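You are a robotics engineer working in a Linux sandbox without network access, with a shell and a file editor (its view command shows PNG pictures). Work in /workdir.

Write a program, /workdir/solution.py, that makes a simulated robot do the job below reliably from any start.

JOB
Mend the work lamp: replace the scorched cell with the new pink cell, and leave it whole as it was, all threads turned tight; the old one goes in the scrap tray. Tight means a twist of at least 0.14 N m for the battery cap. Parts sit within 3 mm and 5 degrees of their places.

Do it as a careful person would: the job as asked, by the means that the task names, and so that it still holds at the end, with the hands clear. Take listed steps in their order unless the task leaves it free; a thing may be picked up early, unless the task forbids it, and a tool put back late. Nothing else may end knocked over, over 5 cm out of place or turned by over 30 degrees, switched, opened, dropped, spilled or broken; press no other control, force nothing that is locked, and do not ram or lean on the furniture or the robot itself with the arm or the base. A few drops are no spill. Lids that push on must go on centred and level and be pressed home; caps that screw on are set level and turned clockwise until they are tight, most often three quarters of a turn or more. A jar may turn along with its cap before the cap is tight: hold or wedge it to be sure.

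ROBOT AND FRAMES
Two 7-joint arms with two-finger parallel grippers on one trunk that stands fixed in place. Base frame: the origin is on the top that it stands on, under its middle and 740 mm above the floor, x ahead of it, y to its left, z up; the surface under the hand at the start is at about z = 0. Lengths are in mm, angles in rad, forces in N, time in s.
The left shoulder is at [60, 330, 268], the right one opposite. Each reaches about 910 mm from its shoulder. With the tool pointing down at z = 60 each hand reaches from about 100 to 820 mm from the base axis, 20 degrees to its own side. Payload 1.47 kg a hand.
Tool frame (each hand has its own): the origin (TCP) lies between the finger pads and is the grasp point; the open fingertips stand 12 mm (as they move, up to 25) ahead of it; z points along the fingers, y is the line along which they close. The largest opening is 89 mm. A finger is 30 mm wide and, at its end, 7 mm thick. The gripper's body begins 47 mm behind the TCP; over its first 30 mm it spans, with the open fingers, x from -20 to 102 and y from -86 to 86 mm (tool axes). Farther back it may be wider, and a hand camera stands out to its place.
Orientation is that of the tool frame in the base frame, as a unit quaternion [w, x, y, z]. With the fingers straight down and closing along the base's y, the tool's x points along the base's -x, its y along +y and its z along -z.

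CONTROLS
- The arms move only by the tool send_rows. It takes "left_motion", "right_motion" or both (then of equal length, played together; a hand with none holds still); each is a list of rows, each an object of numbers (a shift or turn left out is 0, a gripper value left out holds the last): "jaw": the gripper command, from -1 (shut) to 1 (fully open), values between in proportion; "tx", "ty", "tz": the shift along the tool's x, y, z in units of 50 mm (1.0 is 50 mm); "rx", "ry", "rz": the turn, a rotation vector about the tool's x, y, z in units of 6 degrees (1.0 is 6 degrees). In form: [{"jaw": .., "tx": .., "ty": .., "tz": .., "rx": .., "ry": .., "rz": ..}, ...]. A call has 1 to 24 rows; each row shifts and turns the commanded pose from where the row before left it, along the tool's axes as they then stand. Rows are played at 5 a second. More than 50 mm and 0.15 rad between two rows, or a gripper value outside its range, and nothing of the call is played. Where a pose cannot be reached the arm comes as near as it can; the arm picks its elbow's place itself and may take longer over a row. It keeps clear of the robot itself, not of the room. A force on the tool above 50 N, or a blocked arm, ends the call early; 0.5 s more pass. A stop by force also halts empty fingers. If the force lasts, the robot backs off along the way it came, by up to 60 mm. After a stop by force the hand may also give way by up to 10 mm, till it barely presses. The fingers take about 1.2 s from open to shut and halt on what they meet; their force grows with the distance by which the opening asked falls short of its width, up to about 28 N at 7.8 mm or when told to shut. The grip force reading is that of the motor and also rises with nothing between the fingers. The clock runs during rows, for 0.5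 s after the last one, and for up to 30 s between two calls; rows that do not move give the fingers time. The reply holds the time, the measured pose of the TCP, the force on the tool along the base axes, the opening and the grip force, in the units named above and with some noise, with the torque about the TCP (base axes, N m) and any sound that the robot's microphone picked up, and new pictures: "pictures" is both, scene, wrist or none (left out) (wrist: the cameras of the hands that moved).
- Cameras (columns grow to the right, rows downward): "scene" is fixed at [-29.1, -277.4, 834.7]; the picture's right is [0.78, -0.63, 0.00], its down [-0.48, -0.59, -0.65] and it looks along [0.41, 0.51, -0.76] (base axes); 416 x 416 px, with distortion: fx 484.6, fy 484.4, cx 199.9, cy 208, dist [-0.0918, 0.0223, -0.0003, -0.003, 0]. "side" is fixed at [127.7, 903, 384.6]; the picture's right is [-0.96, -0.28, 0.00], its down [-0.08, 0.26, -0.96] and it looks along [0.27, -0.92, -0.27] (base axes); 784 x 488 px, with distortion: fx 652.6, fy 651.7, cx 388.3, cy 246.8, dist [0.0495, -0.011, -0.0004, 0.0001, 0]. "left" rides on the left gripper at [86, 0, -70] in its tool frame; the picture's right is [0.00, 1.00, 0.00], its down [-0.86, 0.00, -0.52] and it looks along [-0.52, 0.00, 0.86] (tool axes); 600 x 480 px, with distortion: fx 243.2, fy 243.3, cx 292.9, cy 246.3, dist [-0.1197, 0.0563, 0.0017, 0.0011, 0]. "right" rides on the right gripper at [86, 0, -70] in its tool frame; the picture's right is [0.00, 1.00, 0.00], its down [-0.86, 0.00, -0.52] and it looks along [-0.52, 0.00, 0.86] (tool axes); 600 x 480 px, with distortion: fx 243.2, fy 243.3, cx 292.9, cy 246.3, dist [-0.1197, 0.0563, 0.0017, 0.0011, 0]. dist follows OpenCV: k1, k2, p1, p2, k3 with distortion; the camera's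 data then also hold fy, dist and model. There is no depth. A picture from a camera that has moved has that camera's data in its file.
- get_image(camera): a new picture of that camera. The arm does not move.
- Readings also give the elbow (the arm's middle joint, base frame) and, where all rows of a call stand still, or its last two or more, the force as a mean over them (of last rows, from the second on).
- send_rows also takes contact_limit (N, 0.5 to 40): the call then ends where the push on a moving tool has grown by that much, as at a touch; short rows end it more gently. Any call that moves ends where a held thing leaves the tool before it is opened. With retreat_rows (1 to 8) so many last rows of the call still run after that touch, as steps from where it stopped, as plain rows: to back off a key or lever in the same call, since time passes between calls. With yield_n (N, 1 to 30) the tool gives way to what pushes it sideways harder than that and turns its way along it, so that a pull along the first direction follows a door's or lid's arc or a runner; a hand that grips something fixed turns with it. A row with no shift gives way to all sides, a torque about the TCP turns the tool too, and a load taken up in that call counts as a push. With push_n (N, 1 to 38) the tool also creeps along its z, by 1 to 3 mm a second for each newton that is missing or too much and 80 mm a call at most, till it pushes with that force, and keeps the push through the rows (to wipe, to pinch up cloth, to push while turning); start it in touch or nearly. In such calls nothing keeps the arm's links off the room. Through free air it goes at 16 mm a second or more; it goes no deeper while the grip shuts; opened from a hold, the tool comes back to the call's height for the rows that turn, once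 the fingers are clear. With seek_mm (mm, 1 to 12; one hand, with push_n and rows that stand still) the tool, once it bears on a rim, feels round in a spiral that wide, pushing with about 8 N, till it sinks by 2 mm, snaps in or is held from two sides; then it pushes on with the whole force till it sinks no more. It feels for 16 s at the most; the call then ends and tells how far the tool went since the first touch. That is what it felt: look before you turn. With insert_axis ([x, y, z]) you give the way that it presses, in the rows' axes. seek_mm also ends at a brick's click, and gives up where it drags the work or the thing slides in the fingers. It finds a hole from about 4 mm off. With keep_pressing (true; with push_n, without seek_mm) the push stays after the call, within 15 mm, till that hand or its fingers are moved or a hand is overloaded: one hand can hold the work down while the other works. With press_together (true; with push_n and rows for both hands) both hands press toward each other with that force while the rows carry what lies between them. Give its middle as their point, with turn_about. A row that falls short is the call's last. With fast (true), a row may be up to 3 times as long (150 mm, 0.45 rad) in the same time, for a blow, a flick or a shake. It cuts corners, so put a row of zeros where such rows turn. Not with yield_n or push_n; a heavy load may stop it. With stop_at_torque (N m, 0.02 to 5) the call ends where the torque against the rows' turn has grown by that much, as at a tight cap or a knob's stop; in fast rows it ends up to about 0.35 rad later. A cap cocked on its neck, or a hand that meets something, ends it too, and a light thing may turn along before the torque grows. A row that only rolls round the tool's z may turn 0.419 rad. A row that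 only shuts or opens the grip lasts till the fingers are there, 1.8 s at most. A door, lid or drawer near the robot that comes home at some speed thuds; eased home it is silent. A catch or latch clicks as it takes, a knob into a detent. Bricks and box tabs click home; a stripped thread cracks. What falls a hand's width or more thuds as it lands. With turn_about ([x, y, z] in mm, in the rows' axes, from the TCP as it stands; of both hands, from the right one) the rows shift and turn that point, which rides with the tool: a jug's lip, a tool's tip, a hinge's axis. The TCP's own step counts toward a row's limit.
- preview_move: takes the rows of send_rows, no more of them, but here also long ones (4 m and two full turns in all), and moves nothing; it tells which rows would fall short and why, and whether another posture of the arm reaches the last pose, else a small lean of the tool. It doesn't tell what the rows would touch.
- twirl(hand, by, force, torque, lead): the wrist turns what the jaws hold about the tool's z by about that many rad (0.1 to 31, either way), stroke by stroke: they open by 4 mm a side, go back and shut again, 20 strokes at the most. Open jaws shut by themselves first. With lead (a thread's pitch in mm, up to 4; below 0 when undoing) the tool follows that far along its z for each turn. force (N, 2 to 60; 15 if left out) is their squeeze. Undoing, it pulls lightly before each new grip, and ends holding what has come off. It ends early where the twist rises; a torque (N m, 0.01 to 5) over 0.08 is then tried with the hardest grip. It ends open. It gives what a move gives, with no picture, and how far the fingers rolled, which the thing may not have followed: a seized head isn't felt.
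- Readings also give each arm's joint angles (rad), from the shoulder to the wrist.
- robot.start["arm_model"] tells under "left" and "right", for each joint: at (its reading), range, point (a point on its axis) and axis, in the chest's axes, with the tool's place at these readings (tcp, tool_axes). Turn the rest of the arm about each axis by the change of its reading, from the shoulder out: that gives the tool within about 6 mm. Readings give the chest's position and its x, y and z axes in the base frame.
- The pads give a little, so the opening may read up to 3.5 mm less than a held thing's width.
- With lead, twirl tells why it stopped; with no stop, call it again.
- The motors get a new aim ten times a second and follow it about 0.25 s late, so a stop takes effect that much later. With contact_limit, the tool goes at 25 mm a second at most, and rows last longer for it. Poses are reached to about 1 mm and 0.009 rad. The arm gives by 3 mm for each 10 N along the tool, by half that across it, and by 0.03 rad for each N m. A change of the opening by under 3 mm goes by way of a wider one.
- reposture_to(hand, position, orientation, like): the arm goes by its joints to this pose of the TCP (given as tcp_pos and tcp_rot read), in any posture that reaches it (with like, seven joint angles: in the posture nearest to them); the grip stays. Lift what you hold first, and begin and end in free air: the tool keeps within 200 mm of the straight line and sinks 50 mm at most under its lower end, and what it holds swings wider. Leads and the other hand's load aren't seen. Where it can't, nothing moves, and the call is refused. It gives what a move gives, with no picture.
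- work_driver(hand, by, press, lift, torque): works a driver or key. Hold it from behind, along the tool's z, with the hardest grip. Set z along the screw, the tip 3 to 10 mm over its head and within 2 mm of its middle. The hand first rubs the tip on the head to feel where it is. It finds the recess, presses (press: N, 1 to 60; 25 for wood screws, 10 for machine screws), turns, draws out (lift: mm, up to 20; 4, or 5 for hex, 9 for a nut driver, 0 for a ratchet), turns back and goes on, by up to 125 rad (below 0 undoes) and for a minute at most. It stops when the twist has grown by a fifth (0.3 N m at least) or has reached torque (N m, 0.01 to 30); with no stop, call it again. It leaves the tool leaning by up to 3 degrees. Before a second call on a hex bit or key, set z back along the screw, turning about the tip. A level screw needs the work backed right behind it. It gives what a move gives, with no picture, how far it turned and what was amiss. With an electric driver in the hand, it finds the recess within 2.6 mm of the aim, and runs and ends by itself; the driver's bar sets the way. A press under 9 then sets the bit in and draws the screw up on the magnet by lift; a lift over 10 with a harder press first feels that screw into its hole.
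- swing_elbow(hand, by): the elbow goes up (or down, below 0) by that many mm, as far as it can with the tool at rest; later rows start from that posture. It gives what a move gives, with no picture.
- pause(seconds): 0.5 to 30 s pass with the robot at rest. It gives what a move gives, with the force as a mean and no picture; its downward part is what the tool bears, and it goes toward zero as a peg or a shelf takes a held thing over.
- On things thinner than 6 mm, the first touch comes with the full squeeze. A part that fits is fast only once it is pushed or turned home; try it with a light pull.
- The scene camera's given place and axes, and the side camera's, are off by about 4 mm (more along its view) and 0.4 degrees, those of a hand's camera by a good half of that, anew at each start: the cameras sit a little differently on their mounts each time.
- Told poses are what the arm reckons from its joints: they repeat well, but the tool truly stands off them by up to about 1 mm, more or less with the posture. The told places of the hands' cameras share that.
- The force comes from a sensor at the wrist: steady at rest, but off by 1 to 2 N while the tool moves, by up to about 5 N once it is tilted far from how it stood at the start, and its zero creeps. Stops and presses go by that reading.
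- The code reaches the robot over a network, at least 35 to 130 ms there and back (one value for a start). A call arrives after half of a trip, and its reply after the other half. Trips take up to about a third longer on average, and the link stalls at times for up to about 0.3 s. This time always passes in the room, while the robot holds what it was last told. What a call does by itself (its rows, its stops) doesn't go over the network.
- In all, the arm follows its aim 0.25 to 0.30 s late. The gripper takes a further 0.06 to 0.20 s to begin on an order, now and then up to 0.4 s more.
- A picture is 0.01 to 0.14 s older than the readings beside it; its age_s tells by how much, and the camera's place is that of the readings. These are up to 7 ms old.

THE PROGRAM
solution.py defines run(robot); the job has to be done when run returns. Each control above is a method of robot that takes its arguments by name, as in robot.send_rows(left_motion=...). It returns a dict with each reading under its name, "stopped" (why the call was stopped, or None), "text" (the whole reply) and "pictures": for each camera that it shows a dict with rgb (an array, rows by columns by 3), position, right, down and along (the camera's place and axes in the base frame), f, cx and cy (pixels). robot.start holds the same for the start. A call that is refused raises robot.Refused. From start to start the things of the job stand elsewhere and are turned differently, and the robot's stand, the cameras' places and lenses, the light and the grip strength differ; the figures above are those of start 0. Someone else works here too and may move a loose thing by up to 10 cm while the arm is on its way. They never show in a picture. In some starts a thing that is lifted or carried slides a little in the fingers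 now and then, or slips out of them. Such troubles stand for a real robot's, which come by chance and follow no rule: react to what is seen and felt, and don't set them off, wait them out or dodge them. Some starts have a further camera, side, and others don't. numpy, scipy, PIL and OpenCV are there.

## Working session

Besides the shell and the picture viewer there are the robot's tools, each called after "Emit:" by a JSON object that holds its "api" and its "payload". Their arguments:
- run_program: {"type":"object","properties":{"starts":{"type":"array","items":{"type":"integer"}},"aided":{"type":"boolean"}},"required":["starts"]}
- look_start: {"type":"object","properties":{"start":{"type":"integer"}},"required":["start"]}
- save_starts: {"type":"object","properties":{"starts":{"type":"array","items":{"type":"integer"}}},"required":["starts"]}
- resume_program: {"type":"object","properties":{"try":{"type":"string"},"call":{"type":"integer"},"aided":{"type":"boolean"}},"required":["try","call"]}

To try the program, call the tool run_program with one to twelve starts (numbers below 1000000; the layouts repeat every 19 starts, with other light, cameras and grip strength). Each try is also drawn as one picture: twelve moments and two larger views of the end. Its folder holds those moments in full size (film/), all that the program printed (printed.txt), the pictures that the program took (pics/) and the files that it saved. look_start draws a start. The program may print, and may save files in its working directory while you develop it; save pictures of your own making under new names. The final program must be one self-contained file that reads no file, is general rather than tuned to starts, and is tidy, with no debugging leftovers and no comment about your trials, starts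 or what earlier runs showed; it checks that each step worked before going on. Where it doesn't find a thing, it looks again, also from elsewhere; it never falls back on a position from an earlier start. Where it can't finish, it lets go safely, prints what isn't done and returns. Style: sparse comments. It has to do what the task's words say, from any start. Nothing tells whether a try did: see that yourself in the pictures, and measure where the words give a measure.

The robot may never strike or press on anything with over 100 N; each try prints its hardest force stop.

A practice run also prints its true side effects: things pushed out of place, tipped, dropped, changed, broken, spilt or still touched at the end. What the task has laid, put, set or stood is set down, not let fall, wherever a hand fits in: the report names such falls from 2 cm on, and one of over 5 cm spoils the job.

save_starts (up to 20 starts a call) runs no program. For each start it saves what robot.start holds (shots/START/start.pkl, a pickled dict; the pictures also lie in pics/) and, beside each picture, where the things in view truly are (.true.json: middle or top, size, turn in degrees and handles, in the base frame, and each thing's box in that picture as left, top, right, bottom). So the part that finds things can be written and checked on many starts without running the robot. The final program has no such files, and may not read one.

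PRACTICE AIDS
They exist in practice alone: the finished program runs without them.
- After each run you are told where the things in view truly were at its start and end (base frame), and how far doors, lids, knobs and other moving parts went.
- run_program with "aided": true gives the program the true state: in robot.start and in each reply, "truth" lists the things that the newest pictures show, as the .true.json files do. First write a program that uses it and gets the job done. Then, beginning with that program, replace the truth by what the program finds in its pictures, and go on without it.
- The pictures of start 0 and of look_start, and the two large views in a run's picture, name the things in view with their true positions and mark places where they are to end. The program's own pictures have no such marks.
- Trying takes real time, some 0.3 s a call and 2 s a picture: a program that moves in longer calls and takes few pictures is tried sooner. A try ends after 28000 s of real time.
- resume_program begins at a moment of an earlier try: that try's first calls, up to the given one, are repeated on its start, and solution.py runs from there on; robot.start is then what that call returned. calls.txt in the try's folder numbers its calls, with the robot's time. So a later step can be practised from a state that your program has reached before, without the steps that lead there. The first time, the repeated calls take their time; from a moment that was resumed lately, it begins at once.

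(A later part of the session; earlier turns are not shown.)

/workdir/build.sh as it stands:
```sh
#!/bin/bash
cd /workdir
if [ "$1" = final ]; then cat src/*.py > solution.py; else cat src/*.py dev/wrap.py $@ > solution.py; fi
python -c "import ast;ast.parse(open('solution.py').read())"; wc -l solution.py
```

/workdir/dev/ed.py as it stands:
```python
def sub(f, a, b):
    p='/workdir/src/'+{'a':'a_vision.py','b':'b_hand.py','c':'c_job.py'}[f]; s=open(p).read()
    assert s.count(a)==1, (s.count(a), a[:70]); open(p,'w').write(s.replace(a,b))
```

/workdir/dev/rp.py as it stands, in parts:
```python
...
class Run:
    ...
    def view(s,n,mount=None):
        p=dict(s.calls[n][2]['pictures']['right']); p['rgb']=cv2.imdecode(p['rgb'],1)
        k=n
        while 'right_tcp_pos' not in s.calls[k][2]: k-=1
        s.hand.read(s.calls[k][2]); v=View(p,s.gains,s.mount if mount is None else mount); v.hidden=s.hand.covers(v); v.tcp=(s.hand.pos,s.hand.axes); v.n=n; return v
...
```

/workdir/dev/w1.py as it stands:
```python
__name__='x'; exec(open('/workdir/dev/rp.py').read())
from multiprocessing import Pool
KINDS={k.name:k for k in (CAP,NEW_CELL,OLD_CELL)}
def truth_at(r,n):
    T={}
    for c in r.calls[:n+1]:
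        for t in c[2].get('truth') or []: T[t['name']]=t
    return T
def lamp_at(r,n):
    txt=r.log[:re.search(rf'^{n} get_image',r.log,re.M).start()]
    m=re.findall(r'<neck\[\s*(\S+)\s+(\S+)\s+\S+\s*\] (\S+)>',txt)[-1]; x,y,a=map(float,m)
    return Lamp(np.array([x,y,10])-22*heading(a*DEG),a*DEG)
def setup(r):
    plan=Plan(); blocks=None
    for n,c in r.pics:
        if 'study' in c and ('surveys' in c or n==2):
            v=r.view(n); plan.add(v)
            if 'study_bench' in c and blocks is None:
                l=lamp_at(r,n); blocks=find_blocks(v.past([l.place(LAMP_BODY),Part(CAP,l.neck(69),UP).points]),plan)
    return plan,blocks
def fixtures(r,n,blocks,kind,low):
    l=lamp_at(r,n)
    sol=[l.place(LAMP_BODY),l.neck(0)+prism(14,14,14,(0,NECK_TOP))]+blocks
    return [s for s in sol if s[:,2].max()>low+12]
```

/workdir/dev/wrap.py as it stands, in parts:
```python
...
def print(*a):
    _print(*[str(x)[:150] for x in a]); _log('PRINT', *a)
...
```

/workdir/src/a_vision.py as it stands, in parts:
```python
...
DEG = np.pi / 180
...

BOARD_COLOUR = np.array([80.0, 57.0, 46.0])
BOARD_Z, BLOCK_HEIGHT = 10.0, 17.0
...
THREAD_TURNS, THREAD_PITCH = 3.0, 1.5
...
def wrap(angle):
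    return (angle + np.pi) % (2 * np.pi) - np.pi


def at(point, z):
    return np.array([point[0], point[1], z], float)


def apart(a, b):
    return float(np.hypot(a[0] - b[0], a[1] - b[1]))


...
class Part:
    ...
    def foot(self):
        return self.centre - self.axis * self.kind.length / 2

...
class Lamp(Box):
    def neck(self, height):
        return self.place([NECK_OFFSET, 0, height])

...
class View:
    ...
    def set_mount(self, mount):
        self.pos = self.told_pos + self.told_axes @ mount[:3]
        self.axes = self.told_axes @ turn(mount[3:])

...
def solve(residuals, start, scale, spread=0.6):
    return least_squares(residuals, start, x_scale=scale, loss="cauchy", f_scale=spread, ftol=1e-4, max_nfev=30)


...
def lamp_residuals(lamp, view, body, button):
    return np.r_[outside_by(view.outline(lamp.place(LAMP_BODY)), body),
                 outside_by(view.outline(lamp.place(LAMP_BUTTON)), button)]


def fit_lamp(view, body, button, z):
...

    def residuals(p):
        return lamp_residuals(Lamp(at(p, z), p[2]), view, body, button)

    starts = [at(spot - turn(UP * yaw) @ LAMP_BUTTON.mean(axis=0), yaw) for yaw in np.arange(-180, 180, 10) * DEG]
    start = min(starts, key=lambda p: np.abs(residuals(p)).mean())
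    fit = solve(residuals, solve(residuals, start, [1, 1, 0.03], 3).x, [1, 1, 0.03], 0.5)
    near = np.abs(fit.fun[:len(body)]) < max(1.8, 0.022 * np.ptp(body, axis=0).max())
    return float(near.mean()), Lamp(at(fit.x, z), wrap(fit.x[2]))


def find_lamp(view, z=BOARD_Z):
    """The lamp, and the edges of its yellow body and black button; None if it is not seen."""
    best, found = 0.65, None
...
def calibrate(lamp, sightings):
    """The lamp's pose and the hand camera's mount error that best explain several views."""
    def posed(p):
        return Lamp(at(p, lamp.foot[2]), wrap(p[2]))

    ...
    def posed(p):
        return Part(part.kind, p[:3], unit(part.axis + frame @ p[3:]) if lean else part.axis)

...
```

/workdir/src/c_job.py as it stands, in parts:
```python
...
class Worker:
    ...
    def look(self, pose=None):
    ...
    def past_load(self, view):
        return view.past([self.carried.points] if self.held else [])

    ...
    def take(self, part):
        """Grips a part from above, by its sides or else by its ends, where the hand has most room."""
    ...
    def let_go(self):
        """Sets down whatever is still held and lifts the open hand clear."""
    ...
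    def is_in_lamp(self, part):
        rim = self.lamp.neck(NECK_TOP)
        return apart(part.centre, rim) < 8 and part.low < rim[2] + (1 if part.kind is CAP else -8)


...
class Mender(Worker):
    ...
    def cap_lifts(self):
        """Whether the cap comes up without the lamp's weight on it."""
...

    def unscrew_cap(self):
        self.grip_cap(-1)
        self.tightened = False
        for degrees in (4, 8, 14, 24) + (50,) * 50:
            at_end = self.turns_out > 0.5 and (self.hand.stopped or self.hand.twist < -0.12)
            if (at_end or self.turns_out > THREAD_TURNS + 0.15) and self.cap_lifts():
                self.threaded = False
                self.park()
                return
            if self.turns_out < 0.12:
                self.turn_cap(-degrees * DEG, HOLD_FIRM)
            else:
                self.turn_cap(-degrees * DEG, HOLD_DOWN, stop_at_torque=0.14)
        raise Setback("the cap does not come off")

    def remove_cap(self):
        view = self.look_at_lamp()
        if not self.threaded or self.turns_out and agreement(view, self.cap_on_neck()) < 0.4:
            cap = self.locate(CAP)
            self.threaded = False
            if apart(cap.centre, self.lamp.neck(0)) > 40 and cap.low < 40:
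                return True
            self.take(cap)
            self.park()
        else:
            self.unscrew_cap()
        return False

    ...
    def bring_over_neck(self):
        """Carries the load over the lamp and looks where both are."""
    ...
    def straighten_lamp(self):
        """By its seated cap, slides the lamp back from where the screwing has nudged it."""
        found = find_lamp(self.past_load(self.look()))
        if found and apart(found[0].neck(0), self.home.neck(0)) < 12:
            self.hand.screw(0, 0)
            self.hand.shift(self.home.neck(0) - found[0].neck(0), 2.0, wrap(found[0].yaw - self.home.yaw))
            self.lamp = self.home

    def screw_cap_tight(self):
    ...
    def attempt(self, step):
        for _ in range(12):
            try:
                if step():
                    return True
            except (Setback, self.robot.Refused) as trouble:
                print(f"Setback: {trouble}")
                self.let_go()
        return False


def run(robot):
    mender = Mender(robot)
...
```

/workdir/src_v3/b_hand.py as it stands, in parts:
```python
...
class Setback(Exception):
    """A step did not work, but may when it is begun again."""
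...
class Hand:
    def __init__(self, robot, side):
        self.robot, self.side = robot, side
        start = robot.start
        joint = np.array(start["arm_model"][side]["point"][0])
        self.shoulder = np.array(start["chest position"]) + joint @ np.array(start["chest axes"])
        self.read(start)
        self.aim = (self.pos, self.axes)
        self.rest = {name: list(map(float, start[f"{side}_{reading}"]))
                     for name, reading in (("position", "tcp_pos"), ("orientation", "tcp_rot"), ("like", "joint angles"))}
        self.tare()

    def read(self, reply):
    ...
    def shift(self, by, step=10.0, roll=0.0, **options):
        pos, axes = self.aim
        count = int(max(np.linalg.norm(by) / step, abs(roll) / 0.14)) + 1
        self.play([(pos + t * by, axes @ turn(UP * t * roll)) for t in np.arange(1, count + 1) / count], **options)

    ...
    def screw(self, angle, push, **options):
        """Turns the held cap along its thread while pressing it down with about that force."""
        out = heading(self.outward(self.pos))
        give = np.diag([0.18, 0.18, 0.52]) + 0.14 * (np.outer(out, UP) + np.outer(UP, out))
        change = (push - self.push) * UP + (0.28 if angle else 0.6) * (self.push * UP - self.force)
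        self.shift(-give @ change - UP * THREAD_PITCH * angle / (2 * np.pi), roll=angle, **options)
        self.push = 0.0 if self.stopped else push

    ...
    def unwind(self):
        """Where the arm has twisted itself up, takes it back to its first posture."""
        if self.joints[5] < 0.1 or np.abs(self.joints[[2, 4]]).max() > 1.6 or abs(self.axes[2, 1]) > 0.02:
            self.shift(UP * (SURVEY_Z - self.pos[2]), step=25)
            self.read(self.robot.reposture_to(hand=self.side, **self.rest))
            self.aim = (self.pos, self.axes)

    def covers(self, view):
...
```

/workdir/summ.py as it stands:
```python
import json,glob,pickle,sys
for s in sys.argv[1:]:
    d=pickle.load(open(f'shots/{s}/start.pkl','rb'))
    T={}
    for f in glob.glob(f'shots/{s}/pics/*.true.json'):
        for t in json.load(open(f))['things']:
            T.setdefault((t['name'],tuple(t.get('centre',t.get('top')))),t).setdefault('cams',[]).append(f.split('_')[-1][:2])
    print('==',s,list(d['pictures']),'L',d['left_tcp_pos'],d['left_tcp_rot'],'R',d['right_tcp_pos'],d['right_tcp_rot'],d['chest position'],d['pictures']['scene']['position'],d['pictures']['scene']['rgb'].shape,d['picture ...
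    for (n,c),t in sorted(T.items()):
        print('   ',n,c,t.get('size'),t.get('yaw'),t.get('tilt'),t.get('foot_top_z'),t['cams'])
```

```bash
cd /workdir && cat > dev/w9.py <<'EOF'
exec(open('/workdir/dev/w1.py').read())
import os
def data(d):
    f=d+'/sight.pkl'
    r=Run(d); S=[]; lamp=None
    for n,c in r.pics:
        if c=='study_lamp>look' and n>3:
            v=r.view(n,np.zeros(6)); x=find_lamp(v)
            if x:
                lamp=x[0]; v.rgb=v.masks=v.scores=None; S.append((v,*x[1:]))
        if len(S)==7: break
    T=truth_at(r,10)
    return lamp,S,T['battery cap']['centre'],r.mount
E=[]
for d in [x for a in sys.argv[1:] for x in sorted(glob.glob('runs/'+a))]:
    try: lamp,S,t,m=data(d)
    except Exception as e: print(d,e); continue
    if len(S)<4: continue
    l,mount,mis=calibrate(lamp,S)
    E.append(np.r_[l.neck(0)[:2]-t[:2],l.yaw/DEG,mount[:3],mount[3:]/DEG,mis])
    print(d[5:8],d[-2:],E[-1].round(1).tolist(),'old',np.r_[m[:3],m[3:]/DEG].round(1).tolist())
E=np.array(E); print(E.mean(0),E.std(0),sep='\n')
EOF
python dev/w9.py '013_*' '015_*' '016_*'
```

```text
013 37 [0.5, -0.0, -90.0, -1.6, -1.6, 3.3, -0.3, 0.1, 0.0, 0.2] old [-1.6, -1.6, 3.3, -0.3, 0.1, 0.0]
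013 38 [-0.2, 0.3, -89.2, 0.5, -4.2, 0.7, -0.1, 0.6, -0.6, 0.3] old [0.5, -4.2, 0.7, -0.1, 0.6, -0.6]
013 39 [-0.2, 0.2, -89.8, -0.9, -0.8, 1.4, 0.1, -0.0, -0.0, 0.3] old [-0.9, -0.8, 1.4, 0.1, -0.0, -0.0]
013 40 [0.1, 0.0, -89.9, 1.4, -1.2, 0.5, -0.2, -0.0, -0.0, 0.4] old [1.4, -1.2, 0.5, -0.2, -0.0, -0.0]
013 41 [-0.6, 0.5, -91.9, -0.5, -0.3, 1.5, -0.2, -1.0, 1.9, 0.3] old [-0.5, -0.3, 1.5, -0.2, -1.0, 1.9]
013 42 [1.1, 0.2, -89.7, 0.8, 0.4, 1.3, -0.2, 0.0, 0.1, 0.3] old [0.8, 0.4, 1.3, -0.2, 0.0, 0.1]
013 43 [-0.8, 0.1, -89.6, -1.0, -0.2, 2.2, 0.1, 0.4, 0.0, 0.2] old [-1.0, -0.2, 2.2, 0.1, 0.4, 0.0]
013 44 [-0.3, 1.0, -89.6, -0.4, 0.5, 3.5, -0.2, 0.5, 0.0, 0.5] old [-0.4, 0.5, 3.5, -0.2, 0.5, 0.0]
013 45 [-0.8, 0.1, -90.1, -0.8, 2.0, -3.0, 0.0, 0.0, 0.4, 0.2] old [-0.8, 2.0, -3.0, 0.0, 0.0, 0.4]
013 46 [-0.2, -0.2, -90.2, -0.7, -1.1, -1.5, -0.4, -0.1, 0.0, 0.3] old [-0.7, -1.1, -1.5, -0.4, -0.1, 0.0]
013 47 [0.0, 0.1, -89.8, 0.7, -3.2, 1.6, 0.1, 0.2, -0.0, 0.2] old [0.7, -3.2, 1.6, 0.1, 0.2, -0.0]
013 48 [-0.2, 0.4, -89.7, 0.1, -2.0, -2.4, -0.2, -0.1, -0.1, 0.4] old [0.1, -2.0, -2.4, -0.2, -0.1, -0.1]
015 49 [-0.6, 0.6, -89.6, -1.1, -1.9, -0.3, -0.2, 0.4, -0.0, 0.2] old [-1.1, -1.9, -0.3, -0.2, 0.4, -0.0]
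015 50 [-0.7, 0.1, -89.8, 0.7, -1.4, -0.5, -0.5, 0.0, -0.0, 0.5] old [0.7, -1.4, -0.5, -0.5, 0.0, -0.0]
015 51 [-0.1, -0.5, -90.3, 1.2, 2.4, -0.5, 0.1, -0.0, 0.6, 0.3] old [1.2, 2.4, -0.5, 0.1, -0.0, 0.6]
015 52 [-0.5, 0.3, -90.0, 1.5, 1.6, -2.9, -0.1, 0.1, -0.0, 0.5] old [1.5, 1.6, -2.9, -0.1, 0.1, -0.0]
015 53 [-0.7, 0.2, -90.0, 2.0, -2.1, 9.3, -0.2, 0.0, -0.0, 0.2] old [2.0, -2.1, 9.3, -0.2, 0.0, -0.0]
015 54 [0.2, 0.2, -89.8, 0.6, 0.7, 1.4, -0.1, -0.1, -0.1, 0.2] old [0.6, 0.7, 1.4, -0.1, -0.1, -0.1]
016 50 [-0.7, 0.1, -89.8, 1.3, -0.5, -0.0, -0.1, -0.2, -0.1, 0.3] old [1.3, -0.5, -0.0, -0.1, -0.2, -0.1]
016 55 [0.1, -0.1, -89.7, 0.8, 0.7, 3.8, -0.3, 0.3, 0.0, 0.2] old [0.8, 0.7, 3.8, -0.3, 0.3, 0.0]
016 56 [-0.4, -0.1, -83.2, -9.5, -1.5, -0.4, -0.1, 3.7, -5.5, 0.2] old [-9.5, -1.5, -0.4, -0.1, 3.7, -5.5]
016 57 [0.9, 0.2, -89.8, -2.7, 0.1, 6.0, -0.1, 0.5, -0.0, 0.2] old [-2.7, 0.1, 6.0, -0.1, 0.5, -0.0]
016 58 [0.4, -0.0, -89.8, -0.5, -2.8, -4.0, -0.5, 0.4, 0.0, 0.3] old [-0.5, -2.8, -4.0, -0.5, 0.4, 0.0]
016 59 [0.5, -0.3, -89.8, 1.8, -2.3, -0.2, -0.2, -0.1, -0.0, 0.7] old [1.8, -2.3, -0.2, -0.2, -0.1, -0.0]
016 60 [-0.4, -0.9, -89.9, -1.3, -0.4, -0.0, -0.1, -0.0, -0.0, 0.3] old [-1.3, -0.4, -0.0, -0.1, -0.0, -0.0]
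016 61 [-0.8, -0.6, -90.0, 0.2, 0.9, -1.4, -0.3, -0.0, 0.0, 0.6] old [0.2, 0.9, -1.4, -0.3, -0.0, 0.0]
[ -0.16   0.09 -89.66  -0.29  -0.7    0.73  -0.15   0.22  -0.13   0.32]
[0.51 0.37 1.36 2.16 1.57 2.81 0.16 0.77 1.14 0.14]
```

```bash
cd /workdir && python - <<'EOF'
exec(open('dev/ed.py').read())
sub('a','''    def residuals(p):
        for view, _, _ in sightings:
            view.set_mount(p[3:])
        return np.concatenate([p[3:6] / 3, p[6:] / 0.005] + [lamp_residuals(posed(p), *seen) for seen in sightings])

    scale = [1, 1, 0.02, 1, 1, 1, 0.005, 0.005, 0.005]
    rough = solve(residuals, np.r_[lamp.foot[:2], lamp.yaw, np.zeros(6)], scale, 3).x
    best = solve(residuals, rough, scale, 0.4).x
    residuals(best)
    misfit = max(np.median(np.abs(lamp_residuals(posed(best), *seen))) for seen in sightings)
    return posed(best), best[3:], misfit
''','''    def misfits(p):
        for view, _, _ in sightings:
            view.set_mount(p[3:])
        return [lamp_residuals(posed(p), *seen) for seen in sightings]

    def residuals(p, spread):
        # Stray edges count less the farther off they are; a large mount error does not.
        off = np.concatenate(misfits(p))
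        return np.r_[p[3:] / MOUNT_ERROR, np.sign(off) * spread * np.sqrt(np.log1p((off / spread) ** 2))]

    best = np.r_[lamp.foot[:2], lamp.yaw, np.zeros(6)]
    for spread in (3, 0.4):
        best = least_squares(residuals, best, x_scale=np.r_[1, 1, 0.02, MOUNT_ERROR], args=[spread], max_nfev=40).x
    return posed(best), best[3:], max(np.median(np.abs(off)) for off in misfits(best))
''')
sub('a','''BOARD_COLOUR =''','''MOUNT_ERROR = np.array([3.0] * 3 + [0.005] * 3)
BOARD_COLOUR =''')
EOF
time python dev/w9.py '013_*' '015_*' '016_*' | sed 's/ old.*//'
```

```text
013 37 [0.5, -0.0, -90.0, -1.5, -1.5, 3.3, -0.2, 0.1, 0.1, 0.2]
013 38 [-0.2, 0.3, -89.9, 1.4, -4.0, 0.7, -0.0, 0.2, 0.0, 0.3]
013 39 [-0.2, 0.2, -89.8, -0.9, -0.8, 1.4, 0.1, -0.0, -0.0, 0.3]
013 40 [0.1, 0.0, -89.9, 1.4, -1.2, 0.5, -0.2, -0.0, -0.0, 0.4]
013 41 [-0.6, 0.5, -89.8, -3.1, -0.1, 1.5, -0.1, 0.1, 0.2, 0.4]
013 42 [1.1, 0.2, -89.7, 0.7, 0.5, 1.3, -0.1, 0.0, 0.0, 0.3]
013 43 [-0.8, 0.1, -89.8, -0.8, -0.2, 2.2, 0.1, 0.3, 0.2, 0.2]
013 44 [-0.3, 1.0, -89.8, -0.1, 0.5, 3.5, -0.2, 0.3, 0.2, 0.5]
013 45 [-0.8, 0.1, -89.8, -1.0, 2.0, -3.0, 0.0, 0.1, 0.1, 0.2]
013 46 [-0.2, -0.2, -90.2, -0.8, -0.9, -1.5, -0.3, -0.1, 0.0, 0.3]
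013 47 [0.0, 0.1, -89.9, 0.8, -3.2, 1.6, 0.1, 0.1, 0.0, 0.2]
013 48 [-0.2, 0.4, -89.7, 0.1, -1.9, -2.3, -0.1, -0.1, -0.1, 0.4]
015 49 [-0.6, 0.6, -89.8, -0.8, -1.9, -0.3, -0.2, 0.3, 0.2, 0.2]
015 50 [-0.7, 0.1, -89.8, 0.6, -1.3, -0.4, -0.4, 0.0, -0.0, 0.5]
015 51 [-0.1, -0.5, -89.8, 0.8, 2.4, -0.5, 0.1, 0.2, 0.1, 0.3]
015 52 [-0.5, 0.3, -90.0, 1.5, 1.6, -2.9, -0.1, 0.1, -0.0, 0.5]
015 53 [-0.7, 0.2, -90.0, 2.0, -2.0, 9.2, -0.2, 0.0, -0.0, 0.2]
015 54 [0.2, 0.2, -89.9, 0.6, 0.7, 1.4, -0.1, -0.1, -0.1, 0.2]
016 50 [-0.7, 0.1, -89.8, 1.3, -0.4, -0.0, -0.1, -0.1, -0.1, 0.2]
016 55 [0.1, -0.1, -89.8, 0.9, 0.7, 3.8, -0.3, 0.3, 0.1, 0.2]
016 56 [-0.4, -0.0, -89.7, -1.4, -1.3, -0.6, 0.1, 0.3, 0.1, 0.3]
016 57 [0.9, 0.2, -90.1, -2.2, 0.0, 6.0, -0.1, 0.3, 0.2, 0.3]
016 58 [0.4, -0.0, -90.0, -0.2, -2.6, -3.9, -0.4, 0.3, 0.2, 0.3]
016 59 [0.5, -0.3, -89.8, 1.8, -2.3, -0.2, -0.2, -0.0, -0.0, 0.7]
016 60 [-0.4, -0.9, -89.9, -1.3, -0.4, -0.0, -0.1, -0.1, -0.0, 0.3]
016 61 [-0.8, -0.6, -90.0, 0.2, 1.0, -1.4, -0.3, -0.0, -0.0, 0.6]
[ -0.17   0.09 -89.88  -0.    -0.64   0.74  -0.13   0.1    0.05   0.32]
[0.51 0.38 0.12 1.28 1.54 2.79 0.15 0.14 0.09 0.13]
real	0m35.872s
user	0m32.653s
sys	0m1.313s
```

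```bash
cd /workdir && python dev/tr3.py 016_start60 A 14 batt | cut -c1-170; python dev/tr3.py 016_start61 A 14 batt | cut -c1-170 | grep -B3 -A2 "out of reach"; grep -B4 "pink cell is not between" runs/016_start59/log.txt | cut -c1-140;  python dev/summ.py '016_start5[5789]' | cut -c1-300; grep -E "^44[3-7] " runs/016_start56/log.txt | cut -c1-200
```

```text
83 set_down>travel [321, 19, 130] az153 t0 F0 w34 j [0.6, -0.0, 0.8, -1.7]  batt[321, 19, 111]/0
    PRINT DROP A [383.8, -47.7, 66.3] 0.0 [('pink cell', [407.0, -199.0, 45.0], 0), ('battery cap', [368.0, -37.0, 31.0], 27)]
84 set_down>travel [384, -48, 66] az180 t0 F13 w0 j [0.5, -0.1, 0.6, -2.3] ! batt[368, -37, 31]/27
    PRINT Setback: injected drop A
85 let_go>wait [384, -48, 66] az180 t0 F13 w0 j [0.5, -0.1, 0.6, -2.3]  batt[368, -37, 30]/26
86 let_go>set_jaws [385, -48, 67] az180 t0 F0 w40 j [0.5, -0.1, 0.6, -2.3]  batt[367, -29, 25]/0
87 let_go [379, -50, 132] az180 t0 F0 w40 j [0.5, 0.0, 0.8, -2.4]  
88 surveys>travel [365, -50, 313] az-180 t-0 F0 w40 j [0.5, 0.1, 1.3, -2.5]  
    PRINT Setback: a pose is out of reach
89 let_go>wait [365, -50, 313] az-180 t-0 F0 w40 j [0.5, 0.1, 1.3, -2.5]  
90 let_go>set_jaws [365, -50, 313] az-180 t-0 F0 w46 j [0.5, 0.1, 1.3, -2.5]  
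91 let_go [365, -50, 313] az-180 t-0 F0 w46 j [0.5, 0.1, 1.3, -2.5]  
92 look_at_lamp>travel [351, 19, 140] az180 t0 F0 w46 j [0.6, -0.1, 0.8, -2.2]  
93 IMG 
     = find_lamp [<neck[321.57 18.79 10. ] -86.0> #73 #51] 0.0s
94 surveys>travel [320, 40, 320] az180 t0 F1 w46 j [0.6, 0.1, 1.4, -2.2]  
95 IMG 
     = spot_parts [[0.5928663015365601 <battery cap c[248.2 363.11 27.42] a[-0.97 0.26 0. ] low 10.0>] [0.9037026762962341 <battery cap c[365.24 -29.45 27
     = spot_parts [[0.6449631452560425 <battery cap c[246.89 314.52 81.32] a[-0.87 0.5 0. ] low 63.9>] [0.9116418957710266 <battery cap c[ 326.83 -100.85 
96 inspect>travel [365, -29, 140] az105 t0 F0 w46 j [0.5, 0.0, 0.8, -1.1]  
97 IMG 
86 let_go>set_jaws [385, -48, 66] az180 t-0 F0 w40 j [0.4, -0.1, 0.6, -2.3]  batt[359, -26, 25]/0
87 let_go [379, -50, 130] az180 t-0 F0 w40 j [0.5, 0.0, 0.8, -2.4]  
88 surveys>travel [366, -49, 312] az-180 t0 F0 w40 j [0.4, 0.1, 1.3, -2.5]  
    PRINT Setback: a pose is out of reach
89 let_go>wait [366, -49, 312] az180 t0 F0 w40 j [0.4, 0.1, 1.3, -2.5]  
90 let_go>set_jaws [366, -49, 312] az180 t0 F0 w46 j [0.4, 0.1, 1.3, -2.5]  
      T work lamp [320.0, -8.0, 40.0] -90.0 0
184 319.9 fit_new_cell>upright>take>grip>feel>shift>play {'contact_limit': 3.0} [291.6, -110.8, 41.8] az -102.0 t -0.1 F [0.1, 0.4, 0.1] T [
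185 320.8 fit_new_cell>upright>take>grip>feel>shift>play {'contact_limit': 3.0} [292.8, -110.6, 37.2] az -102.0 t -0.1 F [0.4, 0.7, 0.1] T [
186 322.2 fit_new_cell>upright>take>grip>shut_on>set_jaws  [292.8, -110.6, 37.1] az -102.0 t -0.1 F [0.4, 0.2, 0.3] T [-0.03, 0.06, 0.01] w 
PRINT Setback: the pink cell is not between the fingers
016_start55 [1, 17, 4, 73, 20, 31, 109, 164] taps 1 twist -0.23 0.21 F 14 126:sc[0 0 45] 169:pi[-27 0 49]90 191:pi[1 1 50]90 238:pi[1 0 46] 335:ba[0 0 20] 399:lamp[-1 0 3] 400:pi[0 -1 47] 400:ba[0 -1 21] 402:lamp[2 1 -2]
016_start57 [1, 17, 4, 87, 20, 42, 41, 109] taps 1 twist -0.21 0.23 F 15 124:tray[0 4 -1] 146:sc[-4 -3 50]90 152:sc[-3 1 19]90 195:pi[1 1 45] 239:ba[1 1 19] 279:lamp[1 2 0] 303:lamp[-1 -2 5] 304:pi[-2 -1 47] 304:ba[-1 -1 21] 306:lamp[-2 1 -4]
016_start58 [1, 17, 5, 73, 21, 42, 41, 178] taps 1 twist -0.24 0.22 F 17 133:sc[4 -1 50]90 139:sc[6 -1 17]90 182:pi[0 0 46] 296:ba[1 0 20] 300:lamp[0 -2 0] 361:pi[-2 0 46] 361:ba[-1 0 20]
016_start59 [1, 17, 5, 68, 25, 46, 124, 109] taps 1 twist -0.25 0.21 F 16 137:sc[3 1 48] 183:pi[37 -1 50]90 220:pi[0 0 50]90 268:pi[1 1 45] 313:ba[0 0 19] 377:lamp[-1 -1 2] 378:pi[-1 0 46] 378:ba[-1 0 20] 383:lamp[0 1 -2]
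443 761.6 close_lamp>set_cap_on>take>grip>shut_on>set_jaws  [323.6, 19.0, 100.1] az 179.9 t 0.1 F [-1.5, -4.5, 2.4] T [-0.13, -0.06, 0.03] w 34.4 
444 762.7 close_lamp>set_cap_on>bring_over_neck>look>travel>pass_through>play  [323.6, 20.7, 129.9] az -180.0 t -0.0 F [-0.5, 0.2, -3.4] T [-0.08, -0.09, 0.0] w 34.4 
445 763.8 close_lamp>set_cap_on>bring_over_neck>look>travel>pass_through>play  [321.6, 16.7, 155.3] az -180.0 t -0.0 F [-0.5, -0.2, -3.3] T [-0.02, -0.1, 0.01] w 34.4 
446 get_image close_lamp>set_cap_on>bring_over_neck>look 
447 766.8 close_lamp>set_cap_on>bring_over_neck>search_lamp>surveys>look>travel>pass_through>play  [318.2, 38.6, 319.4] az 180.0 t 0.1 F [-0.4, -0.1, -3.4] T [-0.04, -0.08, 0.0] w 34.4 
```

```bash
cd /workdir && grep -l "remove_cap>take" runs/01[456]*/log.txt; for r in 014_start49 014_start50 014_start52 014_start53 014_start54; do echo $r; grep -h "DROP A" runs/$r/log.txt | cut -c1-170; done; python dev/tr2.py 016_start56 62 86 | cut -c1-150; cat dev/tr2.py | head -20; sed -n '426,445p' runs/016_start56/calls.txt | cut -c1-80
```

```text
runs/016_start57/log.txt
014_start49
PRINT DROP A [370.6, -24.0, 99.8] 0.0 [('pink cell', [378.0, -243.0, 10.0], 90), ('battery cap', [322.0, 20.0, 83.0], 0)]
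014_start50
PRINT DROP A [372.6, 24.1, 102.0] 0.0 [('pink cell', [312.0, -206.0, 10.0], 90), ('battery cap', [322.0, 70.0, 83.0], 0)]
014_start52
PRINT DROP A [384.3, -36.3, 97.8] 0.0 [('pink cell', [296.0, -155.0, 45.0], 0), ('battery cap', [322.0, -30.0, 83.0], 0)]
014_start53
PRINT DROP A [383.1, 63.5, 96.6] 0.0 [('pink cell', [301.0, -101.0, 45.0], 0), ('battery cap', [344.0, -34.0, 27.0], 90)]
014_start54
PRINT DROP A [334.4, 13.8, 94.9] 0.0 [('pink cell', [249.0, -139.0, 45.0], 0), ('battery cap', [412.0, 32.0, 28.0], 90)]
62 turn_cap>screw [321.8, 18.4, 99.6] az-97 F 10.5 T -0.01 w 34.7  batt[322, 20, 81]/151/0 work[320, 42, 40]/-89/0
63 turn_cap>screw [323.0, 18.8, 99.8] az-47 F 11.3 T -0.03 w 34.7  batt[322, 20, 82]/-160/0 work[320, 42, 40]/-89/0
64 turn_cap>screw [323.2, 20.0, 100.1] az3 F 10.1 T -0.02 w 34.7  batt[322, 20, 82]/-109/0 work[320, 42, 40]/-89/0
65 turn_cap>screw [322.9, 20.8, 100.3] az53 F 8.7 T -0.03 w 34.7  batt[322, 20, 82]/-60/0 work[320, 42, 40]/-89/0
66 turn_cap>screw [321.7, 21.0, 100.4] az103 F 10.6 T -0.04 w 34.7  batt[322, 20, 82]/-9/0 work[320, 42, 40]/-89/0
67 turn_cap>screw [320.6, 20.4, 100.7] az153 F 11.5 T -0.03 w 34.7  batt[322, 20, 82]/41/0 work[320, 42, 40]/-89/0
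68 turn_cap>screw [320.6, 19.3, 100.4] az-157 F 13.4 T -0.04 w 34.7  batt[322, 20, 83]/91/0 work[320, 42, 40]/-89/0
69 turn_cap>screw [320.7, 19.2, 100.5] az-157 F 0.6 T 0.0 w 34.7  batt[322, 20, 83]/91/0 work[320, 42, 40]/-89/0
70 turn_cap>set_jaws [321.4, 18.2, 100.6] az-157 F 0.4 T 0.0 w 48.8  batt[322, 20, 83]/91/0 work[320, 42, 40]/-89/0
71 unscrew_cap>turn_cap [321.5, 18.4, 103.0] az32 F 0.2 T 0.0 w 48.8  batt[322, 20, 83]/91/0 work[320, 42, 40]/-89/0
72 unscrew_cap>turn_cap [321.0, 18.4, 101.5] az-97 F 0.1 T 0.0 w 48.8  batt[322, 20, 83]/91/0 work[320, 42, 40]/-89/0
73 unscrew_cap>turn_cap [321.8, 19.2, 99.8] az-97 F 0.5 T 0.0 w 48.8  batt[322, 20, 83]/91/0 work[320, 42, 40]/-89/0
74 shut_on>set_jaws [321.8, 19.1, 99.8] az-97 F 0.6 T 0.02 w 34.4  batt[322, 20, 83]/91/0 work[320, 42, 40]/-89/0
75 turn_cap>screw [321.8, 19.1, 99.8] az-97 F 9.3 T 0.03 w 34.4  batt[322, 20, 83]/91/0 work[320, 42, 40]/-89/0
76 turn_cap>screw [322.2, 19.2, 100.0] az-47 F 9.3 T -0.03 w 34.4  batt[322, 20, 83]/141/0 work[320, 42, 40]/-89/0
77 turn_cap>screw [322.5, 19.6, 100.1] az3 F 9.1 T -0.03 w 34.4  batt[322, 20, 83]/-169/0 work[320, 42, 40]/-89/0
78 turn_cap>screw [322.3, 19.9, 100.3] az53 F 7.8 T -0.03 w 34.4  batt[322, 20, 83]/-119/0 work[320, 42, 40]/-89/0
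79 turn_cap>screw [321.9, 20.2, 100.4] az103 F 10.6 T -0.03 w 34.4  batt[322, 20, 83]/-69/0 work[320, 42, 40]/-89/0
80 turn_cap>screw [321.7, 20.0, 100.4] az153 F 11.4 T -0.03 w 34.4  batt[322, 20, 83]/-19/0 work[320, 42, 40]/-89/0
81 cap_lifts>screw [321.5, 19.4, 100.7] az153 F -0.1 T 0.0 w 34.4  batt[322, 19, 84]/-19/0 work[320, 42, 40]/-89/0
82 unscrew_cap>cap_lifts [321.6, 18.9, 104.3] az153 F -0.3 T 0.01 w 34.4  batt[322, 19, 87]/-19/0 work[320, 42, 40]/-89/0
83 set_down>travel [321.3, 18.8, 126.1] az153 F -0.1 T 0.0 w 34.4  batt[322, 19, 109]/-19/0 work[320, 42, 40]/-89/0
84 set_down>travel [385.8, 12.9, 84.5] az173 F 0.1 T 0.0 w 0.0 ! batt[445, 17, 28]/-89/90 work[320, 42, 40]/-89/0
85 let_go>wait [385.9, 12.9, 84.5] az173 F 0.1 T 0.01 w 0.0  batt[445, 17, 28]/-89/90 work[320, 42, 40]/-89/0
86 let_go>set_jaws [385.8, 12.9, 84.5] az173 F 0.0 T 0.01 w 40.0  batt[445, 17, 28]/-89/90 work[320, 42, 40]/-89/0
__name__='x'; exec(open('dev/rp.py').read())
r=Run(sys.argv[1]); h=r.hand
lines={int(l.split()[0]):l.split()[2] for l in r.log.split('\n') if re.match(r'\d+ ',l)}
for i in range(int(sys.argv[2]),min(int(sys.argv[3])+1,len(r.calls))):
    n,k,rep=r.calls[i]
    if 'right_tcp_pos' in rep: h.read(rep)
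    nm=re.sub('>(play|shift|pass_through)','',lines.get(i,'')).split('>')[-2:]
    print(i,'>'.join(nm),h.pos.round(1).tolist(),'az%.0f'%(wrap(bearing(h.axes[:,1])+np.pi/2)/DEG),'F',h.load[2],'T',h.load[5],'w',h.width,'!' if rep.get('stopped') else '',*[f"{t['name'][:4]}{[int(x) for x in t['centre']]}/{t['yaw']:.0f}/{t['tilt']}" for t in rep.get('truth') or [] if t['name'] in ('work lamp','battery cap') ])
426 736.1 s send_rows
427 736.2 s get_image
428 737.6 s send_rows
429 738.5 s send_rows
430 739.4 s send_rows
431 742.1 s send_rows
432 743.4 s send_rows
433 744.9 s send_rows
434 745.7 s send_rows
435 746.6 s send_rows
436 746.7 s get_image
437 749.7 s send_rows
438 749.8 s get_image
439 752.8 s send_rows
440 752.9 s get_image
441 754.6 s send_rows
442 755.4 s send_rows
443 756.3 s send_rows
444 756.4 s get_image
445 759.3 s send_rows
```

```bash
cd /workdir && python dev/tr2.py 016_start57 82 108 | cut -c1-130 | grep -v "look_at_lamp\|inspect"; python dev/tr2.py 016_start56 426 429 | cut -c1-130;  python dev/tr2.py 016_start56 441 444 | cut -c1-130; grep -h "^44[2-4] \|^42[78] " runs/016_start56/log.txt | cut -c100-330
```

```text
82 unscrew_cap>cap_lifts [322.7, 69.8, 102.7] az157 F 0.0 T -0.01 w 34.9  batt[322, 70, 86]/-21/0 work[320, 93, 40]/-89/0
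83 set_down>travel [322.7, 70.2, 124.4] az157 F -0.1 T -0.01 w 34.9  batt[322, 71, 108]/-21/0 work[320, 93, 40]/-89/0
84 set_down>travel [363.0, 20.3, 102.4] az173 F -0.1 T 0.0 w 0.0 ! batt[322, 71, 83]/-20/0 work[320, 93, 40]/-89/0
85 let_go>wait [363.0, 20.3, 102.4] az173 F -0.2 T -0.01 w 0.0  batt[322, 71, 83]/-20/0 work[320, 93, 40]/-89/0
86 let_go>set_jaws [363.0, 20.3, 102.4] az173 F -0.1 T 0.0 w 40.0  batt[322, 71, 83]/-20/0 work[320, 93, 40]/-89/0
87 let_go [362.8, 20.2, 139.9] az173 F 0.4 T 0.0 w 40.0  batt[322, 71, 83]/-20/0 work[320, 93, 40]/-89/0
88 look>travel [362.8, 20.8, 319.9] az180 F -0.2 T 0.0 w 40.0  batt[322, 71, 83]/-20/0 work[320, 93, 40]/-89/0
89 surveys>look [362.8, 20.8, 319.9] az180 F -0.2 T 0.0 w 40.0  batt[322, 71, 83]/-20/0 work[320, 93, 40]/-89/0
90 look>travel [352.7, 70.7, 139.8] az180 F 0.1 T 0.0 w 40.0  batt[322, 71, 83]/-20/0 work[320, 93, 40]/-89/0
92 look>travel [324.2, 72.2, 155.0] az105 F -0.3 T 0.0 w 40.0  batt[322, 71, 83]/-20/0 work[320, 93, 40]/-89/0
94 look>travel [323.9, 73.0, 155.1] az-180 F 0.0 T -0.01 w 40.0  batt[322, 71, 83]/-20/0 work[320, 93, 40]/-89/0
96 grip>set_jaws [324.2, 73.0, 155.1] az-180 F 0.4 T -0.01 w 52.9  batt[322, 71, 83]/-20/0 work[320, 93, 40]/-89/0
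97 grip>travel [323.2, 70.8, 139.6] az180 F 0.4 T 0.0 w 52.9  batt[322, 71, 83]/-20/0 work[320, 93, 40]/-89/0
98 grip>travel [323.3, 70.5, 136.5] az180 F 0.1 T -0.01 w 52.9  batt[322, 71, 83]/-20/0 work[320, 93, 40]/-89/0
99 grip>look [323.3, 70.5, 136.5] az180 F 0.1 T -0.01 w 52.9  batt[322, 71, 83]/-20/0 work[320, 93, 40]/-89/0
100 grip>feel [323.6, 70.3, 104.0] az180 F 0.0 T -0.01 w 52.9  batt[322, 71, 83]/-20/0 work[320, 93, 40]/-89/0
101 grip>feel [323.2, 70.4, 100.9] az180 F 0.1 T 0.0 w 52.9  batt[322, 71, 83]/-20/0 work[320, 93, 40]/-89/0
102 shut_on>set_jaws [322.7, 70.3, 101.3] az180 F 0.3 T -0.03 w 34.6  batt[322, 71, 83]/-20/0 work[320, 93, 40]/-89/0
103 set_down>travel [323.0, 70.6, 130.5] az180 F 0.0 T 0.0 w 34.6  batt[322, 71, 113]/-20/0 work[321, 92, 40]/-89/0
104 set_down>travel [379.1, -0.4, 57.7] az180 F -0.4 T -0.01 w 34.6  batt[379, 0, 40]/-20/0 work[321, 92, 40]/-89/0
105 set_down>feel [379.1, -0.5, 42.5] az180 F 0.5 T -0.01 w 34.6 ! batt[378, 0, 25]/-20/0 work[321, 92, 40]/-89/0
106 release>set_jaws [379.1, -0.5, 42.4] az180 F 0.1 T -0.01 w 48.2  batt[378, 0, 25]/-20/0 work[321, 92, 40]/-89/0
107 set_down>release [379.0, -0.5, 74.1] az180 F 0.0 T -0.01 w 48.2  batt[378, 0, 25]/-20/0 work[321, 92, 40]/-89/0
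108 look>travel [378.5, -0.6, 139.2] az180 F 0.4 T 0.0 w 48.2  batt[378, 0, 25]/-20/0 work[321, 92, 40]/-89/0
426 set_cap_on>line_up [321.2, 21.6, 125.8] az180 F -0.2 T 0.0 w 34.7  batt[319, 22, 110]/-127/1 work[319, 40, 40]/-88/0
427 set_cap_on>feel [322.5, 21.6, 100.4] az180 F 0.8 T 0.0 w 34.7 ! batt[320, 22, 85]/-127/1 work[319, 40, 40]/-88/0
428 release>set_jaws [322.5, 21.7, 100.4] az180 F 0.0 T 0.01 w 48.8  batt[321, 19, 83]/-130/0 work[319, 40, 40]/-88/0
429 set_cap_on>release [321.9, 21.6, 132.1] az180 F -0.1 T 0.0 w 48.8  batt[321, 19, 83]/-130/0 work[319, 40, 40]/-88/0
441 grip>feel [322.6, 20.3, 102.2] az-180 F 0.1 T 0.01 w 52.7  batt[321, 19, 83]/-130/0 work[319, 40, 40]/-88/0
442 grip>feel [322.9, 20.4, 99.8] az-180 F 0.1 T 0.0 w 52.7  batt[321, 19, 83]/-130/0 work[319, 40, 40]/-88/0
443 shut_on>set_jaws [323.6, 19.0, 100.1] az180 F 2.4 T 0.03 w 34.4  batt[321, 19, 83]/-130/0 work[319, 41, 40]/-88/0
444 look>travel [323.6, 20.7, 129.9] az-180 F -3.4 T 0.0 w 34.4  batt[322, 21, 114]/-130/0 work[319, 43, 70]/-88/0
8 t -0.2 F [-0.6, 0.1, 0.8] T [-0.01, -0.1, 0.0] w 34.7 STOP stopped in row 11 (right hand): the force on the tool changed by as much as was asked; the
, 0.0] T [-0.03, -0.07, 0.01] w 48.8 
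] az -180.0 t 0.0 F [-0.3, 0.1, 0.1] T [0.0, -0.05, 0.0] w 52.7 
-1.5, -4.5, 2.4] T [-0.13, -0.06, 0.03] w 34.4 
 az -180.0 t -0.0 F [-0.5, 0.2, -3.4] T [-0.08, -0.09, 0.0] w 34.4 
```

```bash
cd /workdir && python dev/tr2.py 016_start50 422 444 | cut -c1-130; python dev/tr2.py 016_start61 340 357 | cut -c1-130; grep -h "find_lamp\|calibrate" runs/016_start50/log.txt | sed -n '10p;$p' ; grep -h -A6 "straighten_lamp>look" runs/016_start{50,61}/log.txt | grep find_lamp
```

```text
422 screw_cap_tight>turn_cap [319.6, 68.0, 97.9] az-153 F 0.3 T 0.0 w 49.3  batt[320, 69, 80]/-169/0 work[317, 91, 40]/-85/0
423 shut_on>set_jaws [319.5, 68.3, 98.1] az-153 F 0.7 T 0.02 w 33.9  batt[320, 69, 80]/-169/0 work[317, 91, 40]/-85/0
424 turn_cap>screw [319.5, 68.3, 98.0] az-153 F 9.8 T 0.02 w 33.9  batt[320, 69, 80]/-169/0 work[317, 91, 40]/-85/0
425 turn_cap>screw [319.6, 68.9, 97.7] az157 F 10.2 T 0.02 w 33.9  batt[320, 69, 79]/141/0 work[317, 91, 40]/-85/0
426 turn_cap>screw [320.0, 69.4, 97.5] az107 F 10.3 T 0.02 w 33.9  batt[320, 69, 79]/91/0 work[317, 91, 40]/-85/0
427 turn_cap>screw [320.9, 69.0, 97.3] az57 F 7.5 T 0.02 w 33.9  batt[321, 68, 79]/41/0 work[318, 90, 40]/-86/0
428 turn_cap>screw [321.3, 68.9, 97.3] az43 F 0.5 T -0.08 w 33.9 ! batt[321, 68, 79]/27/0 work[317, 90, 40]/-84/0
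429 straighten_lamp>look [321.3, 68.9, 97.3] az43 F 0.5 T -0.08 w 33.9  batt[321, 68, 79]/27/0 work[317, 90, 40]/-84/0
430 straighten_lamp>screw [321.3, 68.9, 97.3] az43 F 0.5 T -0.07 w 33.9  batt[321, 68, 79]/27/0 work[317, 90, 40]/-83/0
431 screw_cap_tight>straighten_lamp [318.9, 70.1, 97.5] az37 F 3.2 T 0.14 w 33.9  batt[319, 70, 79]/21/0 work[316, 92, 40]/-87/0
432 turn_cap>screw [318.6, 70.1, 97.3] az37 F 13.3 T 0.11 w 33.9  batt[318, 70, 79]/21/0 work[316, 92, 40]/-87/0
433 turn_cap>screw [318.5, 70.1, 97.2] az34 F 13.9 T 0.19 w 33.9  batt[318, 70, 79]/18/0 work[316, 92, 40]/-87/0
434 turn_cap>screw [318.6, 70.1, 97.2] az32 F 13.8 T 0.21 w 33.9  batt[318, 70, 79]/16/0 work[316, 92, 40]/-87/0
435 screw_cap_tight>screw [318.9, 70.3, 97.3] az32 F 2.9 T 0.05 w 33.9  batt[319, 70, 79]/16/0 work[316, 92, 40]/-87/0
436 release>set_jaws [319.9, 69.6, 96.9] az31 F 0.2 T 0.0 w 49.3  batt[319, 70, 79]/15/0 work[316, 92, 40]/-88/0
437 screw_cap_tight>release [319.8, 69.9, 129.6] az31 F 0.3 T -0.01 w 49.3  batt[319, 70, 79]/15/0 work[316, 92, 40]/-88/0
438 look>travel [319.5, 69.4, 139.7] az31 F 0.1 T -0.01 w 49.3  batt[319, 70, 79]/15/0 work[316, 92, 40]/-88/0
439 look>travel [351.3, 70.2, 140.1] az-180 F -0.1 T 0.01 w 49.3  batt[319, 70, 79]/15/0 work[316, 92, 40]/-88/0
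440 look_at_lamp>look [351.3, 70.2, 140.1] az-180 F -0.1 T 0.01 w 49.3  batt[319, 70, 79]/15/0 work[316, 92, 40]/-88/0
441 look>travel [318.3, 70.0, 154.9] az105 F 0.2 T 0.0 w 49.3  batt[319, 70, 79]/15/0 work[316, 92, 40]/-88/0
442 inspect>look [318.3, 70.0, 154.9] az105 F 0.2 T 0.0 w 49.3  batt[319, 70, 79]/15/0 work[316, 92, 40]/-88/0
443 look>travel [318.7, 70.1, 154.8] az-180 F 0.1 T 0.0 w 49.3  batt[319, 70, 79]/15/0 work[316, 92, 40]/-88/0
444 inspect>look [318.7, 70.1, 154.8] az-180 F 0.1 T 0.0 w 49.3  batt[319, 70, 79]/15/0 work[316, 92, 40]/-88/0
340 turn_cap>screw [320.6, 19.0, 98.4] az103 F 10.3 T 0.04 w 34.0  batt[321, 18, 79]/119/0 work[318, 40, 40]/-86/0
341 turn_cap>screw [321.1, 19.1, 98.1] az53 F 10.1 T 0.04 w 34.0  batt[321, 18, 79]/69/0 work[318, 40, 40]/-86/0
342 turn_cap>screw [321.1, 18.6, 98.0] az39 F 1.1 T -0.03 w 34.0 ! batt[321, 17, 79]/55/0 work[316, 39, 40]/-82/0
343 straighten_lamp>look [321.1, 18.6, 98.0] az39 F 1.1 T -0.03 w 34.0  batt[321, 17, 79]/55/0 work[316, 39, 40]/-82/0
344 straighten_lamp>screw [321.1, 18.6, 98.0] az39 F 0.5 T -0.02 w 34.0  batt[321, 17, 79]/55/0 work[316, 39, 40]/-82/0
345 screw_cap_tight>straighten_lamp [320.7, 20.8, 98.3] az31 F 1.9 T 0.11 w 34.0  batt[321, 20, 79]/47/0 work[318, 42, 40]/-88/0
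346 turn_cap>screw [320.3, 20.8, 98.1] az31 F 13.6 T 0.08 w 34.0  batt[320, 20, 79]/47/0 work[318, 42, 40]/-88/0
347 turn_cap>screw [320.3, 20.8, 98.1] az28 F 13.7 T 0.23 w 34.0  batt[320, 20, 79]/44/0 work[318, 42, 40]/-88/0
348 screw_cap_tight>screw [320.6, 20.9, 98.1] az28 F 0.2 T 0.02 w 34.0  batt[321, 20, 79]/44/0 work[318, 42, 40]/-88/0
349 release>set_jaws [321.0, 20.5, 97.9] az28 F 0.0 T 0.01 w 49.2  batt[321, 20, 79]/44/0 work[318, 42, 40]/-88/0
350 screw_cap_tight>release [320.7, 19.7, 129.9] az28 F 0.0 T 0.01 w 49.2  batt[321, 20, 79]/44/0 work[318, 42, 40]/-88/0
351 look>travel [321.1, 20.0, 139.8] az28 F 0.1 T 0.01 w 49.2  batt[321, 20, 79]/44/0 work[318, 42, 40]/-88/0
352 look>travel [351.0, 19.0, 140.6] az-180 F 0.0 T 0.01 w 49.2  batt[321, 20, 79]/44/0 work[318, 42, 40]/-88/0
353 look_at_lamp>look [351.0, 19.0, 140.6] az-180 F 0.0 T 0.01 w 49.2  batt[321, 20, 79]/44/0 work[318, 42, 40]/-88/0
354 look>travel [319.6, 20.4, 155.4] az105 F -0.3 T 0.02 w 49.2  batt[321, 20, 79]/44/0 work[318, 42, 40]/-88/0
355 inspect>look [319.6, 20.4, 155.4] az105 F -0.3 T 0.02 w 49.2  batt[321, 20, 79]/44/0 work[318, 42, 40]/-88/0
356 look>travel [320.3, 20.0, 155.4] az-180 F 0.1 T 0.02 w 49.2  batt[321, 20, 79]/44/0 work[318, 42, 40]/-88/0
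357 inspect>look [320.3, 20.0, 155.4] az-180 F 0.1 T 0.02 w 49.2  batt[321, 20, 79]/44/0 work[318, 42, 40]/-88/0
      = calibrate [<neck[321.28  70.09  10.  ] -89.8> [ 1.33 -0.47 -0.02 -0.   -0.   -0.  ] 0.25668166087586997] 0.3s
      = find_lamp [<neck[317.69  70.71  10.  ] -87.4> #84 #48] 0.1s
      = find_lamp [<neck[320.97  68.17  10.  ] -83.1> #98 #78] 0.1s
      = find_lamp [<neck[320.69  17.52  10.  ] -81.5> #101 #76] 0.1s
```

```bash
cd /workdir && python - <<'EOF'
exec(open('dev/ed.py').read())
sub('c','''        found = find_lamp(self.past_load(self.look()))
        if found and apart(found[0].neck(0), self.home.neck(0)) < 12:
            self.hand.screw(0, 0)
            self.hand.shift(self.home.neck(0) - found[0].neck(0), 2.0, wrap(found[0].yaw - self.home.yaw))
            self.lamp = self.home
''','''        hand, found = self.hand, find_lamp(self.past_load(self.look()))
        if found and apart(found[0].neck(0), self.home.neck(0)) < 12:
            goal = hand.pos + self.home.neck(0) - found[0].neck(0)
            hand.screw(0, 0)
            for roll in (wrap(found[0].yaw - self.home.yaw), 0):
                hand.shift(at(goal - hand.pos, 0), 2.0, roll)
            self.lamp = self.home
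''')
sub('c','''    def unscrew_cap(self):
''','''    def take_loose_cap(self, cap):
        self.threaded = False
        self.take(cap)
        if self.is_in_lamp(cap) and not self.cap_lifts():
            self.threaded, self.turns_out = True, THREAD_TURNS
            raise Setback("the cap has caught in its thread")

    def unscrew_cap(self):
''')
sub('c','''            self.threaded = False
            if apart(cap.centre, self.lamp.neck(0)) > 40 and cap.low < 40:
                return True
            self.take(cap)
''','''            if apart(cap.centre, self.lamp.neck(0)) > 40 and cap.low < 40:
                self.threaded = False
                return True
            self.take_loose_cap(cap)
''')
sub('c','''        self.take(cap)
        self.bring_over_neck()
''','''        self.take_loose_cap(cap)
        self.bring_over_neck()
''')
sub('b','''            self.read(self.robot.reposture_to(hand=self.side, **self.rest))
            self.aim = (self.pos, self.axes)
''','''            self.read(self.robot.reposture_to(hand=self.side, **self.rest))
        self.aim = (self.pos, self.axes)
''')
sub('b','''        self.aim = (self.pos, self.axes)
        self.rest =''','''        self.aim, self.knocks = (self.pos, self.axes), 0
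        self.rest =''')
sub('b','''            self.aim = (self.pos, self.axes)
            raise Setback(self.stopped or''','''            self.aim = (self.pos, self.axes)
            self.knocks += "force" in (self.stopped or "")
            raise Setback(self.stopped or''')
sub('c','''                self.let_go()
        return False
''','''                self.let_go()
                if self.hand.knocks > 2:
                    break
        return False
''')
EOF
grep -h -o "STOP stopped in row [0-9]* (right hand): .*" runs/0{09,1?}_*/log.txt | sed 's/[0-9]\+/N/g' | cut -c1-110 | sort | uniq -c | sort -rn | head; ./build.sh dev/drops.py
```

```text
    165 STOP stopped in row N (right hand): the force on the tool changed by as much as was asked; the 
     95 STOP stopped in row N (right hand): the force on the tool changed by as much as was asked; the
     46 STOP stopped in row N (right hand): the torque grew by the amount asked; the commanded pose is 
     12 STOP stopped in row N (right hand): the force on the tool changed by as much as was asked; the  stops so far: 
      9 STOP stopped in row N (right hand): the force on the tool passed its limit at N N (the reading stops so far: N
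      5 STOP stopped in row N (right hand): the held thing left the tool; the commanded pose is now the
      4 STOP stopped in row N (right hand): the force on the tool passed its limit at N N (the readin stops so far: N,
      2 STOP stopped in row N (right hand): the force on the tool changed by as much as was asked; the stops so far: N
      1 STOP stopped in row N (right hand): the torque grew by the amount asked; the commanded pose is  stops so far: 
      1 STOP stopped in row N (right hand): the held thing left the tool; the commanded pose is now th
1543 solution.py
```

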